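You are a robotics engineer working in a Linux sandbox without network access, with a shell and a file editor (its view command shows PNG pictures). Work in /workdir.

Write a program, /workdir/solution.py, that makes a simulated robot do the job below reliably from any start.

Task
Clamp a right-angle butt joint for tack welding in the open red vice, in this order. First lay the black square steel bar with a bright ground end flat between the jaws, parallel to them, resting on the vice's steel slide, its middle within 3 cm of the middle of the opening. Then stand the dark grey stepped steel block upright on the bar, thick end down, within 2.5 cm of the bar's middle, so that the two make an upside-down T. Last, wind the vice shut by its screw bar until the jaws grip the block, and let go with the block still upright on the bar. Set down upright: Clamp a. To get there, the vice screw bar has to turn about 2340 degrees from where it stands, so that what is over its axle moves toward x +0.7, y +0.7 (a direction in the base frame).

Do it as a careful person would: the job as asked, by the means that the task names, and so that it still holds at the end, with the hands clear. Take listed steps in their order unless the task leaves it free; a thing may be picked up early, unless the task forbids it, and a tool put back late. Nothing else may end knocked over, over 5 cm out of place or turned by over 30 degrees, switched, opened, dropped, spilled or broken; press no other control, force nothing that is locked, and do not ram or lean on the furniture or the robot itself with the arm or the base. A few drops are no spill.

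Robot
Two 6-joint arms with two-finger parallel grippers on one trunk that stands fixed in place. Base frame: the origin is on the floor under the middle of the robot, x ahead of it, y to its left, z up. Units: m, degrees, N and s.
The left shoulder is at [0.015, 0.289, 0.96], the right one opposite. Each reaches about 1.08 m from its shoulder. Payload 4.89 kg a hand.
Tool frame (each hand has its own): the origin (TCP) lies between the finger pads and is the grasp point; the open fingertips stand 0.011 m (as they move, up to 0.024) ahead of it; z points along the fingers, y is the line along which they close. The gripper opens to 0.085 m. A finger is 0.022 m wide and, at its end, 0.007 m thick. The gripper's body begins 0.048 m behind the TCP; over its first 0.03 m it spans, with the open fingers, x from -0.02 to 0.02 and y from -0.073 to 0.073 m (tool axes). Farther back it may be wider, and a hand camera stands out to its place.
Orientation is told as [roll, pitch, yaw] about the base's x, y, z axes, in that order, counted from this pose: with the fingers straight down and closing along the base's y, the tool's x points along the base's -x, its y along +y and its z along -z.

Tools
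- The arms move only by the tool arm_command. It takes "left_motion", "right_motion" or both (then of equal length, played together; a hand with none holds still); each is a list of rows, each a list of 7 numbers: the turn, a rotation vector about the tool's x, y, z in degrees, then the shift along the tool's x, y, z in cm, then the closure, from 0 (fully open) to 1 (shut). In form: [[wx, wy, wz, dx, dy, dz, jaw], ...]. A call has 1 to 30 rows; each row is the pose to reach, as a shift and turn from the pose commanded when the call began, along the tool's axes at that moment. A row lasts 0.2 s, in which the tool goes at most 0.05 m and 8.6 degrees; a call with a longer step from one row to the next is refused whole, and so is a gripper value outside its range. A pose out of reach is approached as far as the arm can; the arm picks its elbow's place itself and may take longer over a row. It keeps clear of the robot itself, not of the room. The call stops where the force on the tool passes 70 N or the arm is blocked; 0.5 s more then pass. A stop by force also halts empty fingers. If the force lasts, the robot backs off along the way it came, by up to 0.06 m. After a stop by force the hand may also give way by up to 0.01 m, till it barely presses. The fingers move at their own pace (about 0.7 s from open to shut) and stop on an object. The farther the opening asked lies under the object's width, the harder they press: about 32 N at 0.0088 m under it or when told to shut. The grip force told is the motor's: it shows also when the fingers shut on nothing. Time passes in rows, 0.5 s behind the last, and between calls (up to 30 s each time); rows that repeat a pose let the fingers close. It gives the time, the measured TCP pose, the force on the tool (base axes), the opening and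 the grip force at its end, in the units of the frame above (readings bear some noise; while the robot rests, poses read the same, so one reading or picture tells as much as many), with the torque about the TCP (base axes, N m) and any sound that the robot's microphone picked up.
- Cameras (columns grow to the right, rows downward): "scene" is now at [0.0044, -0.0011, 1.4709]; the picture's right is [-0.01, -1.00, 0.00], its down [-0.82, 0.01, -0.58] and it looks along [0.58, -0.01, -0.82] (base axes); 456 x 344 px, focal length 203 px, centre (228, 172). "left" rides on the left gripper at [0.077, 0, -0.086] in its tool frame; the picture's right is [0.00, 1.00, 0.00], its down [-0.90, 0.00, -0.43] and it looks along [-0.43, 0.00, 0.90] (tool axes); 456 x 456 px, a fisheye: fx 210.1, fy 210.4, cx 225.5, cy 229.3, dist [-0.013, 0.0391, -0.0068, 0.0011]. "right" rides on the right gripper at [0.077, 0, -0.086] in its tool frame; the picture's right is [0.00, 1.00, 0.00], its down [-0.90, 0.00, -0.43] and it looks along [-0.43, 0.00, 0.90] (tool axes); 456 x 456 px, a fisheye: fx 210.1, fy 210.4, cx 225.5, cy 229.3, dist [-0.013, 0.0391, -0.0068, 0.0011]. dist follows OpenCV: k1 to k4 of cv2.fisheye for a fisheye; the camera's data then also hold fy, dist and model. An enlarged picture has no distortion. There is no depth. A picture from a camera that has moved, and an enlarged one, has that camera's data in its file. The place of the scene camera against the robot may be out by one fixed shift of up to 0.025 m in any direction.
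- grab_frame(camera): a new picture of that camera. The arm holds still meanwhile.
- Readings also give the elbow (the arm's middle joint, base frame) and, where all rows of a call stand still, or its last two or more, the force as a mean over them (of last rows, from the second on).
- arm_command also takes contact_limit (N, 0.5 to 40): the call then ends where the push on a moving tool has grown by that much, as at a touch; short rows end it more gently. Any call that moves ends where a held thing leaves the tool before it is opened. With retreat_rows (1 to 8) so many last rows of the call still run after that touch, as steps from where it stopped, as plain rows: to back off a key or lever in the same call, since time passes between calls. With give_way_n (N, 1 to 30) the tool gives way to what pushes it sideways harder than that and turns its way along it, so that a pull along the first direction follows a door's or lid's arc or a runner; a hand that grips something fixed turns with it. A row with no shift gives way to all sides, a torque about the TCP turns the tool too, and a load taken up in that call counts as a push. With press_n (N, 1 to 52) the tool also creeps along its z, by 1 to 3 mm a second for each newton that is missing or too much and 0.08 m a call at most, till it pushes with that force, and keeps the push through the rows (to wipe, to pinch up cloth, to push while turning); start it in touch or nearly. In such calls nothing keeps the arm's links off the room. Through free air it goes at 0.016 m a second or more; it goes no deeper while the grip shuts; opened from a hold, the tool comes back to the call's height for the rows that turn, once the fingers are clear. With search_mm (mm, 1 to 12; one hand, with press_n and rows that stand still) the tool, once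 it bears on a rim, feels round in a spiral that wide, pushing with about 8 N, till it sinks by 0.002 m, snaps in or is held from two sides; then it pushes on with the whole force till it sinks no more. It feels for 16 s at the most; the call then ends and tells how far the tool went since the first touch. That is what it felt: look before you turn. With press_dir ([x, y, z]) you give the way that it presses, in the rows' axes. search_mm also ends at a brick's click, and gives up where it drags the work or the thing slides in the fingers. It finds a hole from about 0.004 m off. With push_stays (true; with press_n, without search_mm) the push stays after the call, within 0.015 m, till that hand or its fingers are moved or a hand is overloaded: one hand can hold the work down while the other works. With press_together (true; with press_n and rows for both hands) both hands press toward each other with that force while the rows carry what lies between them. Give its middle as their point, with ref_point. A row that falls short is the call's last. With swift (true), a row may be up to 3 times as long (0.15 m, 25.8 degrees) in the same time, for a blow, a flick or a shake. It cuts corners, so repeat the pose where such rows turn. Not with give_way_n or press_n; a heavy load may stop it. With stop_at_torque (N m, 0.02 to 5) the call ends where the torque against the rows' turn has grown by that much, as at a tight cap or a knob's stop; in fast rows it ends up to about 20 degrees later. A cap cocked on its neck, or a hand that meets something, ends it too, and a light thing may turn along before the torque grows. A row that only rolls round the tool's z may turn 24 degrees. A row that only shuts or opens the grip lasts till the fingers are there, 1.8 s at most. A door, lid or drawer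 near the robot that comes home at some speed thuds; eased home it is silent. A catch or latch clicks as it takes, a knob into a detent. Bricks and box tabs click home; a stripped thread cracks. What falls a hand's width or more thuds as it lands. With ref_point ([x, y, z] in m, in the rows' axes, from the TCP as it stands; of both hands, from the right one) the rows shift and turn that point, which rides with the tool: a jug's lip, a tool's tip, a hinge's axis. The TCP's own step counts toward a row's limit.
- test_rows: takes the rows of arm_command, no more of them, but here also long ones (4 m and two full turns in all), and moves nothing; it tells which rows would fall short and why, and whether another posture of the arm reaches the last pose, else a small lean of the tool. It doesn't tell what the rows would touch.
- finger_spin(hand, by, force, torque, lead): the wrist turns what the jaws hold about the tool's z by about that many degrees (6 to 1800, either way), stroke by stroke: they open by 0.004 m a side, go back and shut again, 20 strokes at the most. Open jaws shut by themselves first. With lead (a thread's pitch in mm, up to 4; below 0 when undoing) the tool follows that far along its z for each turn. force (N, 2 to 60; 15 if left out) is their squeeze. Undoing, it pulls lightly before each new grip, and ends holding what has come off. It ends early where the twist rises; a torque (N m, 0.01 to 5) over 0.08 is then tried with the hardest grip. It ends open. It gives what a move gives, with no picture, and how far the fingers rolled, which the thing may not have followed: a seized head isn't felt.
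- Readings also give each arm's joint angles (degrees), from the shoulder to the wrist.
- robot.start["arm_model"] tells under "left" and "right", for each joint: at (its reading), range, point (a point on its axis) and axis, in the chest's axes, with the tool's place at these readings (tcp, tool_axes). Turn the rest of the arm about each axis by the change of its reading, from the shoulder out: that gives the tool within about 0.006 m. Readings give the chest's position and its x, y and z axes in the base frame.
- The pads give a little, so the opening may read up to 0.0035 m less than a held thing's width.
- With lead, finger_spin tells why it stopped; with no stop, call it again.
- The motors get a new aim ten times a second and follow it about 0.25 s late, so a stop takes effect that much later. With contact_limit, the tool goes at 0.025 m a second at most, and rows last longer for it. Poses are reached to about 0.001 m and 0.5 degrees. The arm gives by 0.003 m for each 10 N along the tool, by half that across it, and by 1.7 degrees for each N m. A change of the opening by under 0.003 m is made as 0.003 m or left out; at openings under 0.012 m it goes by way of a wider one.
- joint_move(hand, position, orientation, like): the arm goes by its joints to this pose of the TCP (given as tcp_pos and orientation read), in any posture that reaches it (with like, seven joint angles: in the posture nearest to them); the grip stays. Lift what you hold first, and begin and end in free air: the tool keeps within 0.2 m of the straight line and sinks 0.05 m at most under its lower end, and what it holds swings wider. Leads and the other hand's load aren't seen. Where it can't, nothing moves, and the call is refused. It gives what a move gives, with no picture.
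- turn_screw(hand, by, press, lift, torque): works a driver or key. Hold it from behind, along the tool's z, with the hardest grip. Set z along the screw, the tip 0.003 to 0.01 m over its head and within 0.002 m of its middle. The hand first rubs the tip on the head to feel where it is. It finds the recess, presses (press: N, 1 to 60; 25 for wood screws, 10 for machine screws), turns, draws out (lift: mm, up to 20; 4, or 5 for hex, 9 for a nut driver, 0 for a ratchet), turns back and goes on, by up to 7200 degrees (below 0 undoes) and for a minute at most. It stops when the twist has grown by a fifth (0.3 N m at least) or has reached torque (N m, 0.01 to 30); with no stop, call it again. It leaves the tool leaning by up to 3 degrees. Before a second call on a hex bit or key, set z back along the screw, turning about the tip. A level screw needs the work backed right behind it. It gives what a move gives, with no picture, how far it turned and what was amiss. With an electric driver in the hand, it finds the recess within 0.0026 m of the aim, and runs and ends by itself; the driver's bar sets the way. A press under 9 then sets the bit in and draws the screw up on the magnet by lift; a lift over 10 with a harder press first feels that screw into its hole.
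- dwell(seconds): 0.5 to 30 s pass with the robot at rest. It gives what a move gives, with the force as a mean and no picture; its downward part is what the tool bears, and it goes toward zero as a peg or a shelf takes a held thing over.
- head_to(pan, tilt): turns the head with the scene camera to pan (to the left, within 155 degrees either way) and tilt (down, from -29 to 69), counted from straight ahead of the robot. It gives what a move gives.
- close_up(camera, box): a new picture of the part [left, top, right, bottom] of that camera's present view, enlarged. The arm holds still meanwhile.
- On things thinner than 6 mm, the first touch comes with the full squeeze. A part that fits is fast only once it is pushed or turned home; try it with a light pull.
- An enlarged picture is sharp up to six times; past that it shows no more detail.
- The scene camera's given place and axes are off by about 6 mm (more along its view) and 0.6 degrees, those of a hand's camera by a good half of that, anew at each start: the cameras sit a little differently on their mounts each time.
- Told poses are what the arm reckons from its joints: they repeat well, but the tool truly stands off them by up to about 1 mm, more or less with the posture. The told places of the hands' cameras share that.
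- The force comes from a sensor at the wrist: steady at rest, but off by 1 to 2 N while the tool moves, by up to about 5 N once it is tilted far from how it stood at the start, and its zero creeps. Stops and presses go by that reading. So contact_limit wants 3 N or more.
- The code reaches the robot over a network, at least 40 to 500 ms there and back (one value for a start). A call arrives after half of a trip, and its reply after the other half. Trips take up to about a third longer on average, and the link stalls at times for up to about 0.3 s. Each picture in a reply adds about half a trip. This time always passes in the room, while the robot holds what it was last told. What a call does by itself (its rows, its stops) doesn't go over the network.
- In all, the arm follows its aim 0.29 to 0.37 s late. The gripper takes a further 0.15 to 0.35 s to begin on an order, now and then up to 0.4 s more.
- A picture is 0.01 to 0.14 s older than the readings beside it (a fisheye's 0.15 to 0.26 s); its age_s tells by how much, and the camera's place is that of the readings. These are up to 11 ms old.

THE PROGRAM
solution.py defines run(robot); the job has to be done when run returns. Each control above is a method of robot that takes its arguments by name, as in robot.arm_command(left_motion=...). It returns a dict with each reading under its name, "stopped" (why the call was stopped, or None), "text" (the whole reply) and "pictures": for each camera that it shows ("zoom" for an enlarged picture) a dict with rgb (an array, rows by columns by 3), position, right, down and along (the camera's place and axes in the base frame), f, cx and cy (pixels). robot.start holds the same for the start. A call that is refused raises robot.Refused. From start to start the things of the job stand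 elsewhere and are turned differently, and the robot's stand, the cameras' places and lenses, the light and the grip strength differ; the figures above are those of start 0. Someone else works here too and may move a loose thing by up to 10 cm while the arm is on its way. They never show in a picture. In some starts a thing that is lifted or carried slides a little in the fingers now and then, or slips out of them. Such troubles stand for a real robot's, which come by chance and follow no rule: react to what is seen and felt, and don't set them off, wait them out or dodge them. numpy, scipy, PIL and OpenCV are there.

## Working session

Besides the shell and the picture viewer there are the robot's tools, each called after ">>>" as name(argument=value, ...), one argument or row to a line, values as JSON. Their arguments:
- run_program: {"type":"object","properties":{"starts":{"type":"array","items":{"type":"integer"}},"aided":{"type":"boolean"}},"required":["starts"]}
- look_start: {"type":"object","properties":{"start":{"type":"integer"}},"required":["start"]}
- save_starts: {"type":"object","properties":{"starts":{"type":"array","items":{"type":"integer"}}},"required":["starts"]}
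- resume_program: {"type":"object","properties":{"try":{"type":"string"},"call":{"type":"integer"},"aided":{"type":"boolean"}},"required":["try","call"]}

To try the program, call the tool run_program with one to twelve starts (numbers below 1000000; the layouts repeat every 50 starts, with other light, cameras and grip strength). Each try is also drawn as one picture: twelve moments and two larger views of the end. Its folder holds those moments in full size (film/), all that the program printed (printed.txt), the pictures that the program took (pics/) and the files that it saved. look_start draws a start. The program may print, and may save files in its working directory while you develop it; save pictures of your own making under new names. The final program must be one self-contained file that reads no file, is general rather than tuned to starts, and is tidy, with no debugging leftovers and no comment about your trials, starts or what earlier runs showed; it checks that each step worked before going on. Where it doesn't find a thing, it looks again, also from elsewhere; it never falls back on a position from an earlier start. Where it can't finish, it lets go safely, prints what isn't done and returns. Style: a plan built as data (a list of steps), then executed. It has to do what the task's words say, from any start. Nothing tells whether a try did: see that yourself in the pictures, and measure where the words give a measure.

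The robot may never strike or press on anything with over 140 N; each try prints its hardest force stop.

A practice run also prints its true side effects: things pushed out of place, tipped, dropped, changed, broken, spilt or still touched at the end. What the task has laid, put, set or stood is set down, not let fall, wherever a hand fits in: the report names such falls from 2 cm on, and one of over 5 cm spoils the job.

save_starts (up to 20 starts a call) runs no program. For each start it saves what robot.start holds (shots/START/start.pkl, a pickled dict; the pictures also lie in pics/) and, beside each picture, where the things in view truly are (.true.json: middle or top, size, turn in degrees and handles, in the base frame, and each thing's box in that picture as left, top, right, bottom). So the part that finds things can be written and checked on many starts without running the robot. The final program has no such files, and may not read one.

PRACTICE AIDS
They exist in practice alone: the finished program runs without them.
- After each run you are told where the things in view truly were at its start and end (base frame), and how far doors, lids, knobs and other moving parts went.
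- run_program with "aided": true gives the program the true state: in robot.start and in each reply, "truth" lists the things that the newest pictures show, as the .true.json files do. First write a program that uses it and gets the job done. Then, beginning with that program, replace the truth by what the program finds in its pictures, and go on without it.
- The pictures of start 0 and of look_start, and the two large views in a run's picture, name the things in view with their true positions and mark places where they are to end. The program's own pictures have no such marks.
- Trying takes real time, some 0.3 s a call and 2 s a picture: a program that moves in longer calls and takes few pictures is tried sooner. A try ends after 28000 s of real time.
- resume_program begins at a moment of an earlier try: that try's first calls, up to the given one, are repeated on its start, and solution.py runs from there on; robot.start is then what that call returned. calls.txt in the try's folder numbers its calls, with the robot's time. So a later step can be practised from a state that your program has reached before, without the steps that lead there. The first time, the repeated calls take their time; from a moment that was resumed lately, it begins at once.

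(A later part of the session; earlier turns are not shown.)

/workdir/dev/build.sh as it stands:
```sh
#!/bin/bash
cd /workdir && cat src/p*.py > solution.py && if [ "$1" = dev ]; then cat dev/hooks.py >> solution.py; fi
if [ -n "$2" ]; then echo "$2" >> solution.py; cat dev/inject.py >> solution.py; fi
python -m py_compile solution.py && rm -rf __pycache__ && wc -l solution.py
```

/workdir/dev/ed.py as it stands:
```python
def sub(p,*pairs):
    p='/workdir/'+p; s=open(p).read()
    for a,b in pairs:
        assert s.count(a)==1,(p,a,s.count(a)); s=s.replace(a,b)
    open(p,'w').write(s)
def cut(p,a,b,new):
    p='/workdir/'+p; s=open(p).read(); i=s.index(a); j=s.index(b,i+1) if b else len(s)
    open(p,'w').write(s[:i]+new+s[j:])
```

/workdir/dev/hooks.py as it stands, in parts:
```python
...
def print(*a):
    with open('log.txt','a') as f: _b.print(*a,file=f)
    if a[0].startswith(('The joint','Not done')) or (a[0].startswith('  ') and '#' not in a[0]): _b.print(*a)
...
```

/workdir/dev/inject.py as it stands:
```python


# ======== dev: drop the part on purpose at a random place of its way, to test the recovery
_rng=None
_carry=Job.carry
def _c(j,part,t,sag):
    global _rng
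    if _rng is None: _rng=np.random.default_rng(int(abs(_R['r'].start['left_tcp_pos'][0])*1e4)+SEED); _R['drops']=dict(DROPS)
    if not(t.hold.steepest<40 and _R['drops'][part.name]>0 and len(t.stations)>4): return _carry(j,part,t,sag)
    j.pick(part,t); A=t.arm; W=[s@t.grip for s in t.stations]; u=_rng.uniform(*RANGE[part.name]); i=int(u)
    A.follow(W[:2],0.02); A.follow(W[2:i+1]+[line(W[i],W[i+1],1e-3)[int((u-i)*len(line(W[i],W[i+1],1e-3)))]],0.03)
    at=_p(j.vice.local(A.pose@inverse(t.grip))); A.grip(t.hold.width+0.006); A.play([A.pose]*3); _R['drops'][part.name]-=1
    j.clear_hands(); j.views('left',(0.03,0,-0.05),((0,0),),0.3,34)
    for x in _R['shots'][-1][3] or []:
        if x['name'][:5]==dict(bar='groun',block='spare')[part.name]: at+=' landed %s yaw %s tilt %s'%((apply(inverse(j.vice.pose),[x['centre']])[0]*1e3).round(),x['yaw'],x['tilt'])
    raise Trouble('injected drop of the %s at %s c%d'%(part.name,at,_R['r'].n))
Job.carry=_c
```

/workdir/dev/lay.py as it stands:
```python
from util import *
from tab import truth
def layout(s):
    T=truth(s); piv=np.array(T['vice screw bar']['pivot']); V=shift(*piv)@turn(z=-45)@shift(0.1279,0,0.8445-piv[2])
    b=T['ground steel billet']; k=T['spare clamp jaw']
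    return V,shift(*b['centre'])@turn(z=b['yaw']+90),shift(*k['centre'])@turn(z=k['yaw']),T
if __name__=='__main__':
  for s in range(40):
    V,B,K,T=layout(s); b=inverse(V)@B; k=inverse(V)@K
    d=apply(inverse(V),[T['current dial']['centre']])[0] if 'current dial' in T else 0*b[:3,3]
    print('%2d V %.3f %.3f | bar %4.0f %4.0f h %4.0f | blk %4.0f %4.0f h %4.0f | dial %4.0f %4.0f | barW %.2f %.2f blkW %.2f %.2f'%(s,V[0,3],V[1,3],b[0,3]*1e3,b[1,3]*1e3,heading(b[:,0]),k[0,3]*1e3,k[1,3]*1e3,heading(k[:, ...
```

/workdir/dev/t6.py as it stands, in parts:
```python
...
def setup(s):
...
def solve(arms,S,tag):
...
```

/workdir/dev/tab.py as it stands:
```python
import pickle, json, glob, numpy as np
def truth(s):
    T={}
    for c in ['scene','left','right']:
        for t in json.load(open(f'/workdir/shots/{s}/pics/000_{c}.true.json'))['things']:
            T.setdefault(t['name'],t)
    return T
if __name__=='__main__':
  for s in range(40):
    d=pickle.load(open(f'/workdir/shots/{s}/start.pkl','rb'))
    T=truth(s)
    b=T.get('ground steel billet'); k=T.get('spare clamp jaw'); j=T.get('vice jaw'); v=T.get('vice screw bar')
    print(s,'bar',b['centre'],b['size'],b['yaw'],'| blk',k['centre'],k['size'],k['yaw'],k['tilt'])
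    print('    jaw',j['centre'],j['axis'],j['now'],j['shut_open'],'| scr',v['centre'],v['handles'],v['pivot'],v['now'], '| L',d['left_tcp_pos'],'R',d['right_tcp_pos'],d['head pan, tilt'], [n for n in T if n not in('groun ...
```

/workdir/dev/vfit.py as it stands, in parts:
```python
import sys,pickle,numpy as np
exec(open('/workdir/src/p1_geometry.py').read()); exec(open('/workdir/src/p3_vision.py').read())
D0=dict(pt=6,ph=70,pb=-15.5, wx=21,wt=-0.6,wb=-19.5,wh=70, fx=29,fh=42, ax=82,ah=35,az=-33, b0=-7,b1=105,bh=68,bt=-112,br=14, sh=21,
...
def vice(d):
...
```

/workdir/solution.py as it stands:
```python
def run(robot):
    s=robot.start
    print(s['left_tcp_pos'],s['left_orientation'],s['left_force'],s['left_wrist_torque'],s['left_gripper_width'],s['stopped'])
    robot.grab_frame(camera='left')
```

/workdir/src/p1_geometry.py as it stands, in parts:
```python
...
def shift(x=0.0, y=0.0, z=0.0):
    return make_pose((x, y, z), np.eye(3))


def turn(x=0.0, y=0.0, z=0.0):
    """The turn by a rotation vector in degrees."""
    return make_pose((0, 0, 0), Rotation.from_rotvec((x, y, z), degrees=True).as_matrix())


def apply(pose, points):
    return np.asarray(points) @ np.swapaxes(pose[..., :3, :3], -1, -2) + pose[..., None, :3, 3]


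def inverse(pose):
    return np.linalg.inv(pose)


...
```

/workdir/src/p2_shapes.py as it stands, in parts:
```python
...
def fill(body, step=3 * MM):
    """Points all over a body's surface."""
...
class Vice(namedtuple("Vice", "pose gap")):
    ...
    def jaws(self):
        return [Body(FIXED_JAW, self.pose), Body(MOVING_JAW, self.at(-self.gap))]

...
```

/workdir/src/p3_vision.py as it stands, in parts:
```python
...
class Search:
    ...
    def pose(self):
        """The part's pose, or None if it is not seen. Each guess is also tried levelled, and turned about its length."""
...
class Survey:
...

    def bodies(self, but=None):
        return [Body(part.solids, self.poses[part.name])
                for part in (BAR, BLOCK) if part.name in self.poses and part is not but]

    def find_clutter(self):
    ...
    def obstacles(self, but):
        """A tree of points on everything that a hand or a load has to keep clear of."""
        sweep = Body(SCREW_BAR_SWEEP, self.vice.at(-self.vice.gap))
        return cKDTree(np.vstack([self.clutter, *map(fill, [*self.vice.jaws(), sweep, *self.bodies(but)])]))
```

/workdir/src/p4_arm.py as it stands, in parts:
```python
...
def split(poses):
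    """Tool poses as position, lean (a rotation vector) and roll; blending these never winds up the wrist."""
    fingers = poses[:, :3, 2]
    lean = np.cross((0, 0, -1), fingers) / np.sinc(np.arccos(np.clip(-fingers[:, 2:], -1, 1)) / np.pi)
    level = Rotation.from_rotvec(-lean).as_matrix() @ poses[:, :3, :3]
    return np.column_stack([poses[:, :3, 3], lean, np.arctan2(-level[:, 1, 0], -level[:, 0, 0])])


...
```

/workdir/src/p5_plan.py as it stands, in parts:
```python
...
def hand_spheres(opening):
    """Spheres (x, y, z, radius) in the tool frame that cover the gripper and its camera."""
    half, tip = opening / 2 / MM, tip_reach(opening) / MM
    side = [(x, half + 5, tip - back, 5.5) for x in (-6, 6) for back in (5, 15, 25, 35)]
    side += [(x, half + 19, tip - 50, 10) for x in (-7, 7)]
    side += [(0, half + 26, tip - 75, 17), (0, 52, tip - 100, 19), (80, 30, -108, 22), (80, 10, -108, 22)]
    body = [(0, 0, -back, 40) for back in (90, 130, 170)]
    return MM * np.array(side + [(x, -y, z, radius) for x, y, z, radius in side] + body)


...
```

View /workdir/dev/m1.png

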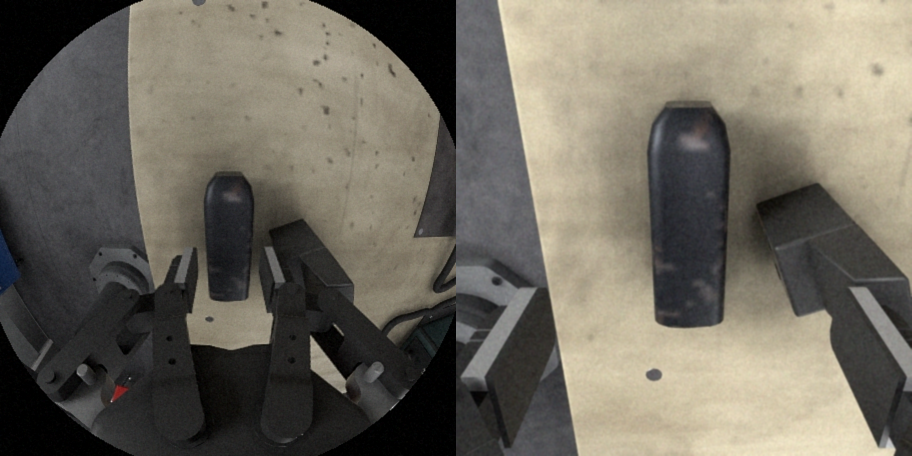

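```bash
cd /workdir/dev && python - <<'EOF'
from ed import *
sub('src/p5_plan.py',('(x, half + 19, tip - 50, 10)','(x, half + 22, tip - 50, 10)'))
sub('src/p3_vision.py',
('''        return cKDTree(np.vstack([self.clutter, *map(fill, [*self.vice.jaws(), sweep, *self.bodies(but)])]))
''','''        bounds = [Body([box(GREY, -x, x, y, -z, z)], self.poses[part.name])
                  for part in self.parts(but) for x, y, z in [part.half / MM]]
        return cKDTree(np.vstack([self.clutter, *map(fill, [*self.vice.jaws(), sweep, *bounds])]))
'''),
('''    def bodies(self, but=None):
        return [Body(part.solids, self.poses[part.name])
                for part in (BAR, BLOCK) if part.name in self.poses and part is not but]
''','''    def parts(self, but):
        return [part for part in (BAR, BLOCK) if part.name in self.poses and part is not but]

    def bodies(self, but=None):
        return [Body(part.solids, self.poses[part.name]) for part in self.parts(but)]
'''))
EOF
cat t6.py; (time python t6.py $(seq 0 19) > a.txt) 2>&1 | grep real & python t6.py $(seq 20 39) > b.txt; wait; cat a.txt b.txt | cut -c1-200
```

```text
from util import *
from lay import layout
C=pickle.load(open('clutter.pkl','rb'))
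class FR:
    def __init__(s,st): s.start=st
    def test_rows(s,**k): return {'text':'every row is in reach'}
def setup(s):
    V,B,K,T=layout(s); st=pickle.load(open(f'/workdir/shots/{s}/start.pkl','rb'))
    arms=[Arm(FR(st),side) for side in('left','right')]
    for A,y in zip(arms,(0.52,-0.52)):
        q=A.angles[None]
        for p in line(A.pose,hand_pose((0.38,y,1.13),0),0.04): q,ok=A.linkage.solve(p[None],q)
        A.pose,A.angles=p,q[0]
    S=Survey.__new__(Survey); S.vice=Vice(V,0.0715); S.poses={'bar':B,'block':K}; S.clutter=apply(V,C)
    return arms,S
def desc(t,S,part):
    g=S.poses[part.name]@t.grip; L=S.vice.local; sp=split(L(g)[None])[0]
    return '%s h%.0f lean%.0f hold(%.0f,%.0f,%.0f,t%d) via(%.0f,%.0f) hi%.0f goal(%.0f,%.0f) c%.0f'%(t.arm.side[0],np.degrees(sp[6]),lean_of(g),t.hold.frame[0,3]*1e3,t.hold.width*1e3,t.hold.depth*1e3,t.hold.tilt,*L(t.stations[1])[:2,3]*1e3,(t.stations[2][2,3]-t.stations[1][2,3])*1e3,*L(t.stations[-1])[:2,3]*1e3,t.cost)
def goals(S,part):
    v=S.vice
    if part is BAR: return [v.at(-v.gap/2,0,SLIDE_Z+BAR.half[2])@turn(z=y) for y in(90,-90)]
    return [v.at(-v.gap+0.021,0,SLIDE_Z+0.033+BLOCK.half[2])@turn(z=y) for y in(0,180)]
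def solve(arms,S,tag):
    t0=time.time(); o=tag
    for part in(BAR,BLOCK):
        if part.name not in S.poses: continue
        for k in range(4):
            P=Planner(arms,S,part,[]); t=P.into_vice(goals(S,part))
            if t: o+=' | %s: '%part.name+desc(t,S,part); del S.poses[part.name]; break
            t=P.aside(np.eye(4)); q=part
            if not t and part is BAR and 'block' in S.poses: q=BLOCK; t=Planner(arms,S,q,[]).aside(np.eye(4))
            if not t: o+=' | %s STUCK'%part.name; del S.poses[part.name]; break
            o+=' | ASIDE %s: '%q.name+desc(t,S,q); S.poses[q.name]=t.stations[-1]
    print(o,'%.0fs'%(time.time()-t0),flush=True)
if __name__=='__main__':
    for s in map(int,sys.argv[1:]): solve(*setup(s),str(s))
real	4m57.003s
0 | ASIDE bar: r h90 lean14 hold(0,33,3,t-14) via(240,30) hi-30 goal(240,30) c13 | bar: r h90 lean0 hold(0,33,-5,t0) via(210,30) hi117 goal(-36,0) c-10 | block: l h-31 lean0 hold(0,36,0,t0) via(90,150
1 | bar: r h90 lean0 hold(0,33,-5,t0) via(210,60) hi117 goal(-36,0) c-10 | block: l h-63 lean0 hold(0,36,0,t0) via(90,150) hi150 goal(-50,0) c-6 10s
2 | ASIDE bar: r h-90 lean16 hold(0,33,6,t0) via(210,210) hi-30 goal(210,210) c-15 | bar: r h90 lean0 hold(0,33,-5,t0) via(90,150) hi117 goal(-36,0) c-11 | block: l h-41 lean0 hold(0,36,0,t0) via(90,1
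3 | bar: r h90 lean0 hold(0,33,-5,t0) via(150,150) hi117 goal(-36,0) c-10 | block: l h-83 lean0 hold(0,36,0,t0) via(90,150) hi150 goal(-50,0) c-8 9s
4 | bar: r h-90 lean8 hold(0,33,-5,t0) via(90,150) hi117 goal(-36,0) c12 | block: r h138 lean0 hold(0,36,0,t0) via(90,150) hi150 goal(-50,0) c-6 7s
5 | ASIDE bar: r h-88 lean21 hold(0,33,3,t14) via(180,240) hi-30 goal(180,240) c35 | bar: r h90 lean0 hold(0,33,-5,t0) via(90,150) hi117 goal(-36,0) c-11 | block: l h88 lean0 hold(0,36,0,t0) via(90,15
6 | ASIDE bar: r h90 lean14 hold(0,33,3,t-14) via(240,-0) hi-30 goal(240,-0) c14 | bar: r h90 lean0 hold(0,33,-5,t0) via(210,-0) hi117 goal(-36,0) c-10 | block: r h49 lean16 hold(0,36,0,t0) via(90,150
7 | bar: r h90 lean0 hold(0,33,-5,t0) via(210,30) hi117 goal(-36,0) c-11 | block: l h-21 lean8 hold(0,36,0,t0) via(90,150) hi150 goal(-50,0) c11 7s
8 | ASIDE bar: r h88 lean21 hold(0,33,3,t14) via(240,90) hi-30 goal(240,90) c32 | bar: r h90 lean8 hold(0,33,-5,t0) via(210,60) hi117 goal(-36,0) c3 | block: r h-14 lean0 hold(0,36,0,t0) via(90,150) h
9 | bar: l h90 lean0 hold(0,33,-5,t0) via(90,150) hi117 goal(-36,0) c-16 | block: l h-23 lean0 hold(0,36,0,t0) via(90,150) hi150 goal(-50,0) c-8 8s
10 | bar: r h90 lean0 hold(0,33,-5,t0) via(120,150) hi117 goal(-36,0) c-11 | block: l h60 lean0 hold(0,36,0,t0) via(90,150) hi150 goal(-50,0) c-9 10s
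11 | ASIDE bar: l h-90 lean14 hold(0,33,3,t14) via(150,210) hi-147 goal(150,210) c18 | bar: l h90 lean0 hold(0,33,-5,t0) via(90,150) hi117 goal(-36,0) c-13 | block: l h75 lean0 hold(0,36,0,t0) via(90,
12 | bar: r h90 lean8 hold(0,33,-5,t0) via(90,150) hi117 goal(-36,0) c-1 | block: l h54 lean35 hold(0,36,0,t0) via(90,150) hi150 goal(-50,-0) c53 8s
13 | bar: r h-90 lean8 hold(0,33,-5,t0) via(90,150) hi117 goal(-36,0) c19 | block: l h17 lean0 hold(0,36,0,t0) via(90,150) hi150 goal(-50,0) c-3 9s
14 | bar: l h90 lean0 hold(0,33,-5,t0) via(90,150) hi117 goal(-36,0) c-15 | block: l h-53 lean0 hold(0,36,0,t0) via(90,150) hi150 goal(-50,0) c-1 10s
15 | bar: l h90 lean0 hold(0,33,-5,t0) via(90,150) hi117 goal(-36,0) c-12 | block: l h16 lean0 hold(0,36,0,t0) via(90,150) hi150 goal(-50,0) c-1 13s
16 | bar: r h90 lean0 hold(0,33,-5,t0) via(90,150) hi117 goal(-36,0) c-12 | ASIDE block: l h49 lean8 hold(0,30,3,t0) via(90,210) hi-30 goal(90,210) c-5 | block: l h-41 lean0 hold(0,36,0,t0) via(90,150
17 | bar: r h90 lean0 hold(0,33,-5,t0) via(210,-0) hi117 goal(-36,0) c14 | block: l h23 lean0 hold(0,36,0,t0) via(90,150) hi150 goal(-50,0) c-5 10s
18 | bar: r h90 lean0 hold(0,33,-5,t0) via(90,150) hi117 goal(-36,0) c-15 | block: l h14 lean16 hold(0,36,0,t0) via(90,150) hi150 goal(-50,0) c23 9s
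19 | bar: r h90 lean0 hold(0,33,-5,t0) via(210,0) hi117 goal(-36,0) c-10 | block: l h84 lean0 hold(0,36,0,t0) via(90,150) hi150 goal(-50,0) c-8 11s
20 | bar: r h90 lean0 hold(0,33,-5,t0) via(90,150) hi117 goal(-36,0) c-13 | block: l h37 lean0 hold(0,36,0,t0) via(90,150) hi150 goal(-50,0) c-5 9s
21 | bar: r h90 lean0 hold(0,33,-5,t0) via(90,150) hi117 goal(-36,0) c-13 | block: l h67 lean0 hold(0,36,0,t0) via(90,150) hi150 goal(-50,0) c-5 9s
22 | ASIDE bar: r h-90 lean25 hold(-34,33,6,t0) via(240,60) hi-5 goal(240,60) c84 | bar: r h-90 lean0 hold(0,33,-5,t0) via(210,30) hi117 goal(-36,0) c-10 | block: l h20 lean8 hold(0,36,0,t0) via(90,15
23 | ASIDE bar: r h-90 lean45 hold(0,33,-5,t0) via(150,210) hi-30 goal(150,210) c48 | bar: r h90 lean0 hold(0,33,-5,t0) via(90,150) hi117 goal(-36,0) c-13 | block: l h7 lean0 hold(0,36,0,t0) via(90,15
24 | bar: r h90 lean0 hold(0,33,-5,t0) via(90,150) hi117 goal(-36,0) c-10 | block: l h78 lean16 hold(0,36,-7,t0) via(90,150) hi150 goal(-50,0) c36 7s
25 | bar: r h90 lean8 hold(0,33,-5,t0) via(180,120) hi117 goal(-36,0) c22 | block: r h144 lean0 hold(0,36,0,t0) via(90,150) hi150 goal(-50,0) c-12 8s
26 | bar: r h-90 lean8 hold(0,33,-5,t0) via(90,150) hi117 goal(-36,0) c23 | block: l h62 lean0 hold(0,36,0,t0) via(90,150) hi150 goal(-50,0) c-3 6s
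27 | bar: r h90 lean0 hold(0,33,-5,t0) via(210,30) hi117 goal(-36,0) c-9 | ASIDE block: l h32 lean8 hold(0,30,3,t0) via(90,300) hi-30 goal(90,300) c-12 | block: l h-58 lean0 hold(0,36,0,t0) via(90,150
28 | bar: r h90 lean8 hold(0,33,-5,t0) via(210,-0) hi117 goal(-36,0) c33 | block: l h-19 lean0 hold(0,36,0,t0) via(90,150) hi150 goal(-50,-0) c-13 6s
29 | bar: r h90 lean0 hold(0,33,-5,t0) via(90,150) hi117 goal(-36,0) c-12 | ASIDE block: l h12 lean16 hold(0,30,3,t0) via(90,180) hi-30 goal(90,180) c7 | block: l h-78 lean0 hold(0,36,0,t0) via(90,150
30 | ASIDE bar: r h90 lean25 hold(0,33,6,t0) via(150,210) hi-30 goal(150,210) c2 | bar: r h90 lean0 hold(0,33,-5,t0) via(90,150) hi117 goal(-36,0) c-13 | block: l h3 lean0 hold(0,36,0,t0) via(90,150) 
31 | ASIDE bar: l h-90 lean16 hold(0,33,6,t0) via(120,210) hi-30 goal(120,210) c2 | bar: l h90 lean0 hold(0,33,-5,t0) via(90,150) hi117 goal(-36,0) c-14 | block: l h-47 lean0 hold(0,36,0,t0) via(90,15
32 | bar: l h90 lean0 hold(0,33,-5,t0) via(120,180) hi117 goal(-36,0) c-4 | block: l h-68 lean0 hold(0,36,0,t0) via(90,150) hi150 goal(-50,0) c-7 9s
33 | bar: l h90 lean0 hold(0,33,-5,t0) via(120,150) hi117 goal(-36,0) c-5 | block: l h-27 lean0 hold(0,36,0,t0) via(90,150) hi150 goal(-50,0) c-11 12s
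34 | ASIDE bar: r h-90 lean35 hold(0,33,6,t0) via(150,210) hi-30 goal(150,210) c20 | bar: r h90 lean0 hold(0,33,-5,t0) via(90,150) hi117 goal(-36,0) c-13 | block: l h67 lean0 hold(0,36,0,t0) via(90,15
35 | bar: l h90 lean0 hold(0,33,-5,t0) via(90,150) hi117 goal(-36,0) c-6 | block: l h-21 lean16 hold(0,36,0,t0) via(90,150) hi150 goal(-50,0) c29 7s
36 | bar: r h90 lean0 hold(0,33,-5,t0) via(210,30) hi117 goal(-36,0) c-10 | block: r h-68 lean8 hold(0,36,0,t0) via(90,150) hi150 goal(-50,0) c7 15s
37 | bar: r h90 lean0 hold(0,33,-5,t0) via(210,30) hi117 goal(-36,0) c-11 | block: l h129 lean0 hold(0,36,0,t0) via(90,150) hi150 goal(-50,0) c6 10s
38 | ASIDE bar: r h-90 lean35 hold(0,33,-5,t0) via(210,0) hi-30 goal(210,0) c69 | bar: r h90 lean0 hold(0,33,-5,t0) via(210,0) hi117 goal(-36,0) c-11 | block: l h65 lean0 hold(0,36,0,t0) via(90,150) h
39 | bar: r h90 lean0 hold(0,33,-5,t0) via(90,150) hi117 goal(-36,0) c-13 | block: l h-4 lean8 hold(0,36,0,t0) via(90,150) hi150 goal(-50,0) c8 10s
```

```bash
cd /workdir/dev && cat lay.py; python - <<'EOF'
from util import *
from lay import layout
rows=[]
for s in range(40):
    V,B,K,T=layout(s); b=inverse(V)@B; k=inverse(V)@K
    rows.append([*V[:2,3]*1e3,*b[:2,3]*1e3,*k[:2,3]*1e3,np.linalg.norm((B-K)[:2,3])*1e3,np.linalg.norm(B[:2,3])*1e3,np.linalg.norm(K[:2,3])*1e3])
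rows=np.array(rows); print(rows.min(0).round()); print(rows.max(0).round()); print(np.sort(rows[:,6]).round()[:10]); print(rows[:,2:6].round().astype(int).tolist())
EOF
```

```text
from util import *
from tab import truth
def layout(s):
    T=truth(s); piv=np.array(T['vice screw bar']['pivot']); V=shift(*piv)@turn(z=-45)@shift(0.1279,0,0.8445-piv[2])
    b=T['ground steel billet']; k=T['spare clamp jaw']
    return V,shift(*b['centre'])@turn(z=b['yaw']+90),shift(*k['centre'])@turn(z=k['yaw']),T
if __name__=='__main__':
  for s in range(40):
    V,B,K,T=layout(s); b=inverse(V)@B; k=inverse(V)@K
    d=apply(inverse(V),[T['current dial']['centre']])[0] if 'current dial' in T else 0*b[:3,3]
    print('%2d V %.3f %.3f | bar %4.0f %4.0f h %4.0f | blk %4.0f %4.0f h %4.0f | dial %4.0f %4.0f | barW %.2f %.2f blkW %.2f %.2f'%(s,V[0,3],V[1,3],b[0,3]*1e3,b[1,3]*1e3,heading(b[:,0]),k[0,3]*1e3,k[1,3]*1e3,heading(k[:,0]),d[0]*1e3,d[1]*1e3,*B[:2,3],*K[:2,3]))
[ 522. -197.    8.  -52.    9.  117.   54.  703.  656.]
[ 663.  -55.  310.  432.  132.  488.  476. 1010. 1041.]
[ 54.  89.  94. 102. 134. 140. 147. 148. 151. 159.]
[[307, 25, 25, 259], [238, 63, 82, 278], [236, 257, 95, 329], [190, 198, 46, 168], [262, 231, 62, 322], [237, 361, 14, 380], [310, 9, 121, 310], [213, 27, 44, 463], [115, 268, 122, 117], [89, 135, 26, 291], [206, 133, 23, 164], [162, 372, 96, 313], [127, 236, 132, 441], [212, 267, 18, 421], [85, 182, 18, 397], [161, 233, 76, 476], [174, 91, 45, 488], [170, 28, 21, 373], [112, 189, 24, 476], [228, -42, 43, 170], [152, 106, 41, 336], [163, 162, 84, 306], [67, 320, 120, 309], [154, 432, 10, 400], [137, 298, 65, 439], [207, 260, 72, 168], [250, 229, 47, 342], [261, 33, 117, 434], [150, -52, 90, 187], [177, 70, 57, 465], [207, 321, 19, 272], [117, 335, 21, 301], [14, 349, 9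, 215], [86, 377, 30, 170], [158, 397, 18, 407], [8, 389, 60, 467], [235, 30, 114, 283], [222, 28, 44, 469], [148, -28, 111, 144], [145, 99, 53, 419]]
```

```bash
cd /workdir/dev && cat > t17.py <<'EOF'
from t6 import *
import io,contextlib
def rand(seed):
    r=np.random.default_rng(seed)
    while True:
        s=int(r.integers(40)); arms,S=setup(s); V=S.vice.pose
        V1,B,_,_=layout(int(r.integers(40))); V2,_,K,_=layout(int(r.integers(40)))
        B=V@inverse(V1)@B; K=V@inverse(V2)@K@turn(z=r.uniform(0,360))
        if np.linalg.norm(B[:2,3])>1.02 or np.linalg.norm(K[:2,3])>1.05: continue
        for _ in range(50):
            d=[r.uniform(0.02,0.1)*np.array([np.cos(a),np.sin(a),0])*(r.random()<0.6) for a in r.uniform(0,6.3,2)]
            b,k=shift(*d[0])@B@turn(z=r.normal(0,5)),shift(*d[1])@K
            S.poses={'bar':b,'block':k}; ok=True
            for part in (BAR,BLOCK):
                pts=fill(Body(part.solids,S.poses[part.name])); L=apply(inverse(V),pts)
                ok&=S.obstacles(part).query(pts)[0].min()>0.008 and L[:,0].min()>-0.012 and L[:,1].min()>-0.125 and L[:,1].max()<0.64
            if ok: return arms,S
if __name__=='__main__':
  for seed in range(int(sys.argv[1]),int(sys.argv[2])):
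    arms,S=rand(seed); L=S.vice.local; tag='%d V%s bar%s blk%s r %.2f %.2f'%(seed,(S.vice.pose[:2,3]*1e3).round(),(L(S.poses['bar'])[:2,3]*1e3).round(),(L(S.poses['block'])[:2,3]*1e3).round(),*(np.linalg.norm(p[:2,3]) for p in S.poses.values()))
    f=io.StringIO()
    with contextlib.redirect_stdout(f): solve(arms,S,'')
    o=f.getvalue(); print(tag,'aside',o.count('ASIDE'),('STUCK '+o) if 'STUCK' in o or o.count('ASIDE')>3 else o.split()[-1],flush=True)
EOF
export OMP_NUM_THREADS=1 OPENBLAS_NUM_THREADS=1; (python t17.py 0 60 > a.txt 2>&1 &) ; (python t17.py 60 120 > b.txt 2>&1 &); sleep 560; cat a.txt b.txt | wc -l; grep -h -e STUCK -e Error a.txt b.txt | cut -c1-300
```

```text
65
21 V[628. -91.] bar[139. 431.] blk[ 76. 476.] r 1.04 1.04 aside 4 STUCK  | ASIDE block: l h-178 lean25 hold(0,30,3,t0) via(90,180) hi-30 goal(90,180) c23 | ASIDE block: r h-88 lean0 hold(0,36,3,t0) via(180,150) hi-30 goal(180,150) c-31 | ASIDE block: r h-88 lean0 hold(0,36,3,t0) via(210,90) hi-30 go
60 V[ 628. -161.] bar[127. 236.] blk[176. 470.] r 0.89 1.09 aside 0 STUCK  | bar: r h95 lean0 hold(0,33,-5,t0) via(90,150) hi117 goal(-36,0) c-12 | block STUCK 10s
91 V[628. -91.] bar[125. 455.] blk[ 80. 383.] r 1.05 0.96 aside 4 STUCK  | ASIDE block: l h62 lean8 hold(0,36,3,t0) via(90,180) hi-30 goal(90,180) c-14 | ASIDE block: r h62 lean0 hold(0,36,3,t0) via(180,150) hi-30 goal(180,150) c-31 | ASIDE block: r h62 lean0 hold(0,36,3,t0) via(210,90) hi-30 goal(2
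```

```bash
cd /workdir/dev; sleep 480; cat a.txt b.txt | wc -l; grep -h -e STUCK -e Error a.txt b.txt | cut -c1-110; cat a.txt b.txt | grep -o 'aside [0-9]' | sort | uniq -c; cd ..; dev/build.sh dev "SEED=2; DROPS={'bar':1,'block':1}; RANGE={'bar':(2.7,4.6),'block':(2.7,4.8)}"
```

```text
116
21 V[628. -91.] bar[139. 431.] blk[ 76. 476.] r 1.04 1.04 aside 4 STUCK  | ASIDE block: l h-178 lean25 hold(0,
60 V[ 628. -161.] bar[127. 236.] blk[176. 470.] r 0.89 1.09 aside 0 STUCK  | bar: r h95 lean0 hold(0,33,-5,t0)
91 V[628. -91.] bar[125. 455.] blk[ 80. 383.] r 1.05 0.96 aside 4 STUCK  | ASIDE block: l h62 lean8 hold(0,36,
     72 aside 0
     37 aside 1
      2 aside 2
      2 aside 4
1454 solution.py
```

>>> run_program(
  starts=[9,21,19,37,4,13],
  aided=true,
)

```text
start 9: the program ran to its end; ended at 7083 s after 3803 calls; force stops 0; side effects: billet tipped; billet was dropped, not set down; picture: runs/022_start9/film.png
truly, at the start (base frame, m): ground steel billet middle [0.716, -0.059, 0.736], turned -45.0 degrees; vice jaw middle [0.509, -0.042, 0.79], slid to 0.07 (shut 0.0, open 0.08); spare clamp jaw middle [0.781, 0.096, 0.763], turned 112.0 degrees; vice screw bar middle [0.456, 0.011, 0.766], turned to 4200.0 degrees (shut 0.0, open 200.0); current dial middle [0.811, -0.372, 0.83], turned to 0.0 degrees (shut 0.0, open 180.0); welder power switch middle [0.881, -0.301, 0.83], turned to 0.0 degrees (shut 0.0, open 90.0)
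truly, at the end (base frame, m): ground steel billet middle [0.535, -0.069, 0.798], turned -135.0 degrees; vice jaw middle [0.509, -0.042, 0.79], slid to 0.07 (shut 0.0, open 0.08); spare clamp jaw middle [0.706, -0.237, 0.763], turned 111.0 degrees; vice screw bar middle [0.456, 0.011, 0.766], turned to 4200.0 degrees (shut 0.0, open 200.0)
truly, parts that move: vice jaw slides from 0 (shut) to 80 (open) mm: 70 at the start, 70 to 70 on the way, 70 at the end; vice screw bar turns from 0 (shut) to 200 (open) degrees: 4200 at the start, 4200 to 4200 on the way, 4200 at the end; current dial turns from 0 (shut) to 180 (open) degrees: 0 at the start, 0 to 0 on the way, 0 at the end; welder power switch turns from 0 (shut) to 90 (open) degrees: 0 at the start, 0 to 0 on the way, 0 at the end; welding tool arm slides from 0 (shut) to 68 (open) mm: -0 at the start, -0 to -0 on the way, -0 at the end; welding arm outer link turns from 0 (shut) to -200 (open) degrees: 0 at the start, 0 to 0 on the way, 0 at the end; torch trigger slides from 0 (shut) to 6 (open) mm: -0 at the start, -0 to -0 on the way, -0 at the end
g on their way to the bar
  no hand gets at the bar
  the bar lies with another side up than before
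  the fingers met something on their way to the bar
  the bar lies with another side up than before
  the fingers met something on their way to the bar
  no hand gets at the bar
  the bar lies with another side up than before
  the fingers met something on their way to the bar
  the bar lies with another side up than before
  the fingers met something on their way to the bar
  the fingers met something on their way to the bar
  no hand gets at the bar
  the bar lies with another side up than before
  the fingers met something on their way to the bar
  the bar lies with another side up than before
  the fingers met something on their way to the bar
  the fingers met something on their way to the bar
  no hand gets at the bar
  the bar lies with another side up than before
  the fingers met something on their way to the bar
  the bar lies with another side up than before
  the fingers met something on their way to the bar
  no hand gets at the bar
  the bar lies with another side up than before
  the fingers met something on their way to the bar
  the bar lies with another side up than before
  the fingers met something on their way to the bar
  no hand gets at the bar
  the bar lies with another side up than before
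  the fingers met something on their way to the bar
  the bar lies with another side up than before
  the fingers met something on their way to the bar
  the fingers met something on their way to the bar
  no hand gets at the bar
  the bar lies with another side up than before
  the fingers met something on their way to the bar
  the bar lies with another side up than before
  the fingers met something on their way to the bar
  the fingers met something on their way to the bar
  no hand gets at the bar
  the bar lies with another side up than before
  the fingers met something on their way to the bar
  the bar lies with another side up than before
  the fingers met something on their way to the bar
  the fingers met something on their way to the bar
  no hand gets at the bar
  the bar lies with another side up than before
  the fingers met something on their way to the bar
  the bar lies with another side up than before
  the fingers met something on their way to the bar
  the fingers met something on their way to the bar
Not done: lay the bar on the slide; draw the bar to the moving jaw; stand the block on the bar; wind the vice shut on the block

start 21: the program ran to its end; ended at 1175 s after 489 calls; force stops 0; side effects: none; picture: runs/022_start21/film.png
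truly, at the start (base frame, m): ground steel billet middle [0.823, -0.127, 0.736], turned -45.0 degrees; vice jaw middle [0.544, -0.077, 0.79], slid to 0.07 (shut 0.0, open 0.08); spare clamp jaw middle [0.869, 0.031, 0.763], turned -158.0 degrees; vice screw bar middle [0.491, -0.025, 0.766], turned to 4200.0 degrees (shut 0.0, open 200.0); current dial middle [0.846, -0.407, 0.83], turned to 0.0 degrees (shut 0.0, open 180.0); welder power switch middle [0.916, -0.336, 0.83], turned to 0.0 degrees (shut 0.0, open 90.0); hand welding shield middle [1.025, -0.53, 1.039], turned -135.0 degrees
truly, at the end (base frame, m): ground steel billet middle [0.585, -0.117, 0.798], turned -45.0 degrees; vice jaw middle [0.573, -0.106, 0.79], slid to 0.0295 (shut 0.0, open 0.08); spare clamp jaw middle [0.583, -0.114, 0.858], turned 135.0 degrees; vice screw bar middle [0.52, -0.053, 0.766], turned to 1770.7 degrees (shut 0.0, open 200.0)
truly, parts that move: vice jaw slides from 0 (shut) to 80 (open) mm: 70 at the start, 29.5 to 70 on the way, 29.5 at the end; vice screw bar turns from 0 (shut) to 200 (open) degrees: 4200 at the start, 1770.7 to 4200 on the way, 1770.7 at the end; current dial turns from 0 (shut) to 180 (open) degrees: 0 at the start, 0 to 0 on the way, 0 at the end; welder power switch turns from 0 (shut) to 90 (open) degrees: 0 at the start, 0 to 0 on the way, 0 at the end; welding tool arm slides from 0 (shut) to 68 (open) mm: -0 at the start, -0 to -0 on the way, -0 at the end; welding arm outer link turns from 0 (shut) to -200 (open) degrees: 0 at the start, 0 to 0 on the way, 0 at the end; torch trigger slides from 0 (shut) to 6 (open) mm: -0 at the start, -0 to -0 on the way, -0 at the end
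  injected drop of the bar at (40.9,-0.7,38.0 h90 t0) landed [ 292.    7. -110.] yaw -33.0 tilt 0 c94
  the fingers did not close squarely on the bar
  injected drop of the block at (6.0,0.5,98.1 h180 t0) landed [ 7.  1. 42.] yaw 140.0 tilt 0 c307
The joint is clamped.

start 19: the program ran to its end; ended at 783 s after 367 calls; force stops 0; side effects: billet tipped; billet on the floor; billet was dropped, not set down; picture: runs/022_start19/film.png
truly, at the start (base frame, m): ground steel billet middle [0.689, -0.282, 0.736], turned -45.0 degrees; vice jaw middle [0.509, -0.042, 0.79], slid to 0.07 (shut 0.0, open 0.08); spare clamp jaw middle [0.708, -0.002, 0.763], turned -141.0 degrees; vice screw bar middle [0.456, 0.011, 0.766], turned to 4200.0 degrees (shut 0.0, open 200.0); current dial middle [0.811, -0.372, 0.83], turned to 0.0 degrees (shut 0.0, open 180.0); welder power switch middle [0.881, -0.301, 0.83], turned to 0.0 degrees (shut 0.0, open 90.0); hand welding shield middle [0.99, -0.495, 1.039], turned -135.0 degrees
truly, at the end (base frame, m): ground steel billet middle [0.364, -0.466, 0.016], turned 90.0 degrees; vice jaw middle [0.509, -0.042, 0.79], slid to 0.07 (shut 0.0, open 0.08); spare clamp jaw middle [0.708, -0.002, 0.763], turned -141.0 degrees; vice screw bar middle [0.456, 0.011, 0.766], turned to 4200.0 degrees (shut 0.0, open 200.0)
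truly, parts that move: vice jaw slides from 0 (shut) to 80 (open) mm: 70 at the start, 70 to 70 on the way, 70 at the end; vice screw bar turns from 0 (shut) to 200 (open) degrees: 4200 at the start, 4200 to 4200 on the way, 4200 at the end; current dial turns from 0 (shut) to 180 (open) degrees: 0 at the start, 0 to 0 on the way, 0 at the end; welder power switch turns from 0 (shut) to 90 (open) degrees: 0 at the start, 0 to 0 on the way, 0 at the end; welding tool arm slides from 0 (shut) to 68 (open) mm: -0 at the start, -0 to -0 on the way, -0 at the end; welding arm outer link turns from 0 (shut) to -200 (open) degrees: 0 at the start, 0 to 0 on the way, 0 at the end
  injected drop of the bar at (-9.7,-0.5,38.9 h90 t0) landed [ 129. -401. -830.] yaw 90.0 tilt 90 c96
  the bar is not to be seen, on the bench or about the vice
  the bar is not to be seen, on the bench or about the vice
  the bar is not to be seen, on the bench or about the vice
Not done: lay the bar on the slide; draw the bar to the moving jaw; stand the block on the bar; wind the vice shut on the block

start 37: the program ran to its end; ended at 1063 s after 543 calls; force stops 0; side effects: none; picture: runs/022_start37/film.png
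truly, at the start (base frame, m): ground steel billet middle [0.734, -0.299, 0.736], turned -45.0 degrees; vice jaw middle [0.509, -0.113, 0.79], slid to 0.07 (shut 0.0, open 0.08); spare clamp jaw middle [0.92, 0.139, 0.763], turned 84.0 degrees; vice screw bar middle [0.456, -0.06, 0.766], turned to 4200.0 degrees (shut 0.0, open 200.0); current dial middle [0.811, -0.443, 0.83], turned to 0.0 degrees (shut 0.0, open 180.0); welder power switch middle [0.881, -0.372, 0.83], turned to 0.0 degrees (shut 0.0, open 90.0)
truly, at the end (base frame, m): ground steel billet middle [0.55, -0.154, 0.798], turned -45.0 degrees; vice jaw middle [0.537, -0.141, 0.79], slid to 0.0295 (shut 0.0, open 0.08); spare clamp jaw middle [0.547, -0.15, 0.858], turned 135.0 degrees; vice screw bar middle [0.485, -0.089, 0.766], turned to 1771.1 degrees (shut 0.0, open 200.0)
truly, parts that move: vice jaw slides from 0 (shut) to 80 (open) mm: 70 at the start, 29.5 to 70 on the way, 29.5 at the end; vice screw bar turns from 0 (shut) to 200 (open) degrees: 4200 at the start, 1771.1 to 4200 on the way, 1771.1 at the end; current dial turns from 0 (shut) to 180 (open) degrees: 0 at the start, 0 to 0 on the way, 0 at the end; welder power switch turns from 0 (shut) to 90 (open) degrees: 0 at the start, 0 to 0 on the way, 0 at the end; welding tool arm slides from 0 (shut) to 68 (open) mm: -0 at the start, -0 to -0 on the way, -0 at the end; welding arm outer link turns from 0 (shut) to -200 (open) degrees: 0 at the start, 0 to 0 on the way, 0 at the end; torch trigger slides from 0 (shut) to 6 (open) mm: -0 at the start, -0 to -0 on the way, -0 at the end
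  stopped in row 4 (right hand): the held thing left the tool; the commanded pose is now the measured one
  injected drop of the bar at (7.4,-0.8,38.3 h90 t0) landed [ 7. -0. 15.] yaw -45.0 tilt 0 c147
  stopped in row 5 (left hand): the held thing left the tool; the commanded pose is now the measured one
  injected drop of the block at (56.3,23.9,96.7 h180 t0) landed [ 208.   61. -110.] yaw 151.0 tilt 90 c388
The joint is clamped.

start 4: the program ran to its end; ended at 959 s after 507 calls; force stops 0; side effects: billet on the floor; billet was dropped, not set down; picture: runs/022_start4/film.png
truly, at the start (base frame, m): ground steel billet middle [0.906, -0.183, 0.736], turned -45.0 degrees; vice jaw middle [0.509, -0.113, 0.79], slid to 0.07 (shut 0.0, open 0.08); spare clamp jaw middle [0.829, 0.023, 0.763], turned -87.0 degrees; vice screw bar middle [0.456, -0.06, 0.766], turned to 4200.0 degrees (shut 0.0, open 200.0); current dial middle [0.811, -0.443, 0.83], turned to 0.0 degrees (shut 0.0, open 180.0); welder power switch middle [0.881, -0.372, 0.83], turned to 0.0 degrees (shut 0.0, open 90.0); hand welding shield middle [0.99, -0.565, 1.039], turned -135.0 degrees
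truly, at the end (base frame, m): ground steel billet middle [0.855, 0.19, 0.016], turned 50.0 degrees; vice jaw middle [0.509, -0.113, 0.79], slid to 0.07 (shut 0.0, open 0.08); spare clamp jaw middle [0.771, -0.077, 0.763], turned -87.0 degrees; vice screw bar middle [0.456, -0.06, 0.766], turned to 4200.0 degrees (shut 0.0, open 200.0)
truly, parts that move: vice jaw slides from 0 (shut) to 80 (open) mm: 70 at the start, 70 to 70 on the way, 70 at the end; vice screw bar turns from 0 (shut) to 200 (open) degrees: 4200 at the start, 4200 to 4200 on the way, 4200 at the end; current dial turns from 0 (shut) to 180 (open) degrees: 0 at the start, 0 to 0 on the way, 0 at the end; welder power switch turns from 0 (shut) to 90 (open) degrees: 0 at the start, 0 to 0 on the way, 0 at the end; welding tool arm slides from 0 (shut) to 68 (open) mm: -0 at the start, -0 to -0 on the way, -0 at the end; welding arm outer link turns from 0 (shut) to -200 (open) degrees: 0 at the start, 0 to 0 on the way, 0 at the end; torch trigger slides from 0 (shut) to 6 (open) mm: -0 at the start, -0 to -0 on the way, -0 at the end
  injected drop of the bar at (-0.1,-0.0,38.2 h90 t0) landed [ -39.  458. -830.] yaw 50.0 tilt 0 c94
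  the bar is not to be seen, on the bench or about the vice
  no hand gets at the bar
  the bar is not to be seen, on the bench or about the vice
  the bar is not to be seen, on the bench or about the vice
Not done: lay the bar on the slide; draw the bar to the moving jaw; stand the block on the bar; wind the vice shut on the block

start 13: the program ran to its end; ended at 6037 s after 2928 calls; force stops 0; side effects: none; picture: runs/022_start13/film.png
truly, at the start (base frame, m): ground steel billet middle [0.932, -0.088, 0.736], turned -45.0 degrees; vice jaw middle [0.544, -0.077, 0.79], slid to 0.07 (shut 0.0, open 0.08); spare clamp jaw middle [0.904, 0.159, 0.763], turned -28.0 degrees; vice screw bar middle [0.491, -0.025, 0.766], turned to 4200.0 degrees (shut 0.0, open 200.0); current dial middle [0.846, -0.407, 0.83], turned to 0.0 degrees (shut 0.0, open 180.0); welder power switch middle [0.916, -0.336, 0.83], turned to 0.0 degrees (shut 0.0, open 90.0)
truly, at the end (base frame, m): ground steel billet middle [0.57, -0.101, 0.798], turned -45.0 degrees; vice jaw middle [0.544, -0.077, 0.79], slid to 0.07 (shut 0.0, open 0.08); spare clamp jaw middle [0.849, -0.084, 0.763], turned -31.0 degrees; vice screw bar middle [0.491, -0.025, 0.766], turned to 4200.0 degrees (shut 0.0, open 200.0)
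truly, parts that move: vice jaw slides from 0 (shut) to 80 (open) mm: 70 at the start, 70 to 70 on the way, 70 at the end; vice screw bar turns from 0 (shut) to 200 (open) degrees: 4200 at the start, 4200 to 4200 on the way, 4200 at the end; current dial turns from 0 (shut) to 180 (open) degrees: 0 at the start, 0 to 0 on the way, 0 at the end; welder power switch turns from 0 (shut) to 90 (open) degrees: 0 at the start, 0 to 0 on the way, 0 at the end; welding tool arm slides from 0 (shut) to 68 (open) mm: -0 at the start, -0 to -0 on the way, -0 at the end; welding arm outer link turns from 0 (shut) to -200 (open) degrees: 0 at the start, 0 to 0 on the way, 0 at the end; torch trigger slides from 0 (shut) to 6 (open) mm: -0 at the start, -0 to -0 on the way, -0 at the end
  the bar is not where it was seen
  injected drop of the bar at (-36.4,0.1,-9.2 h90 t0) landed [-36.   1. -48.] yaw -45.0 tilt 0 c140
  the fingers met something on their way to the bar
  the fingers met something on their way to the bar
  no hand gets at the bar
  the fingers met something on their way to the bar
  the fingers did not close squarely on the bar
  no hand gets at the bar
  the fingers met something on their way to the bar
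  the fingers met something on their way to the bar
  no hand gets at the bar
  the fingers met something on their way to the bar
  the fingers met something on their way to the bar
  no hand gets at the bar
  the fingers met something on their way to the bar
  the fingers met something on their way to the bar
  no hand gets at the bar
  the bar is not where it was seen
  the fingers met something on their way to the bar
  no hand gets at the bar
  the fingers met something on their way to the bar
  the fingers met something on their way to the bar
  no hand gets at the bar
  the fingers met something on their way to the bar
  the fingers met something on their way to the bar
  no hand gets at the bar
  the fingers met something on their way to the bar
  the fingers met something on their way to the bar
  no hand gets at the bar
  the fingers met something on their way to the bar
  the fingers met something on their way to the bar
  no hand gets at the bar
  the fingers met something on their way to the bar
  the fingers met something on their way to the bar
  no hand gets at the bar
  the fingers met something on their way to the bar
  the fingers met something on their way to the bar
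  no hand gets at the bar
  the fingers met something on their way to the bar
  the fingers met something on their way to the bar
Not done: lay the bar on the slide; draw the bar to the moving jaw; stand the block on the bar; wind the vice shut on the block
```

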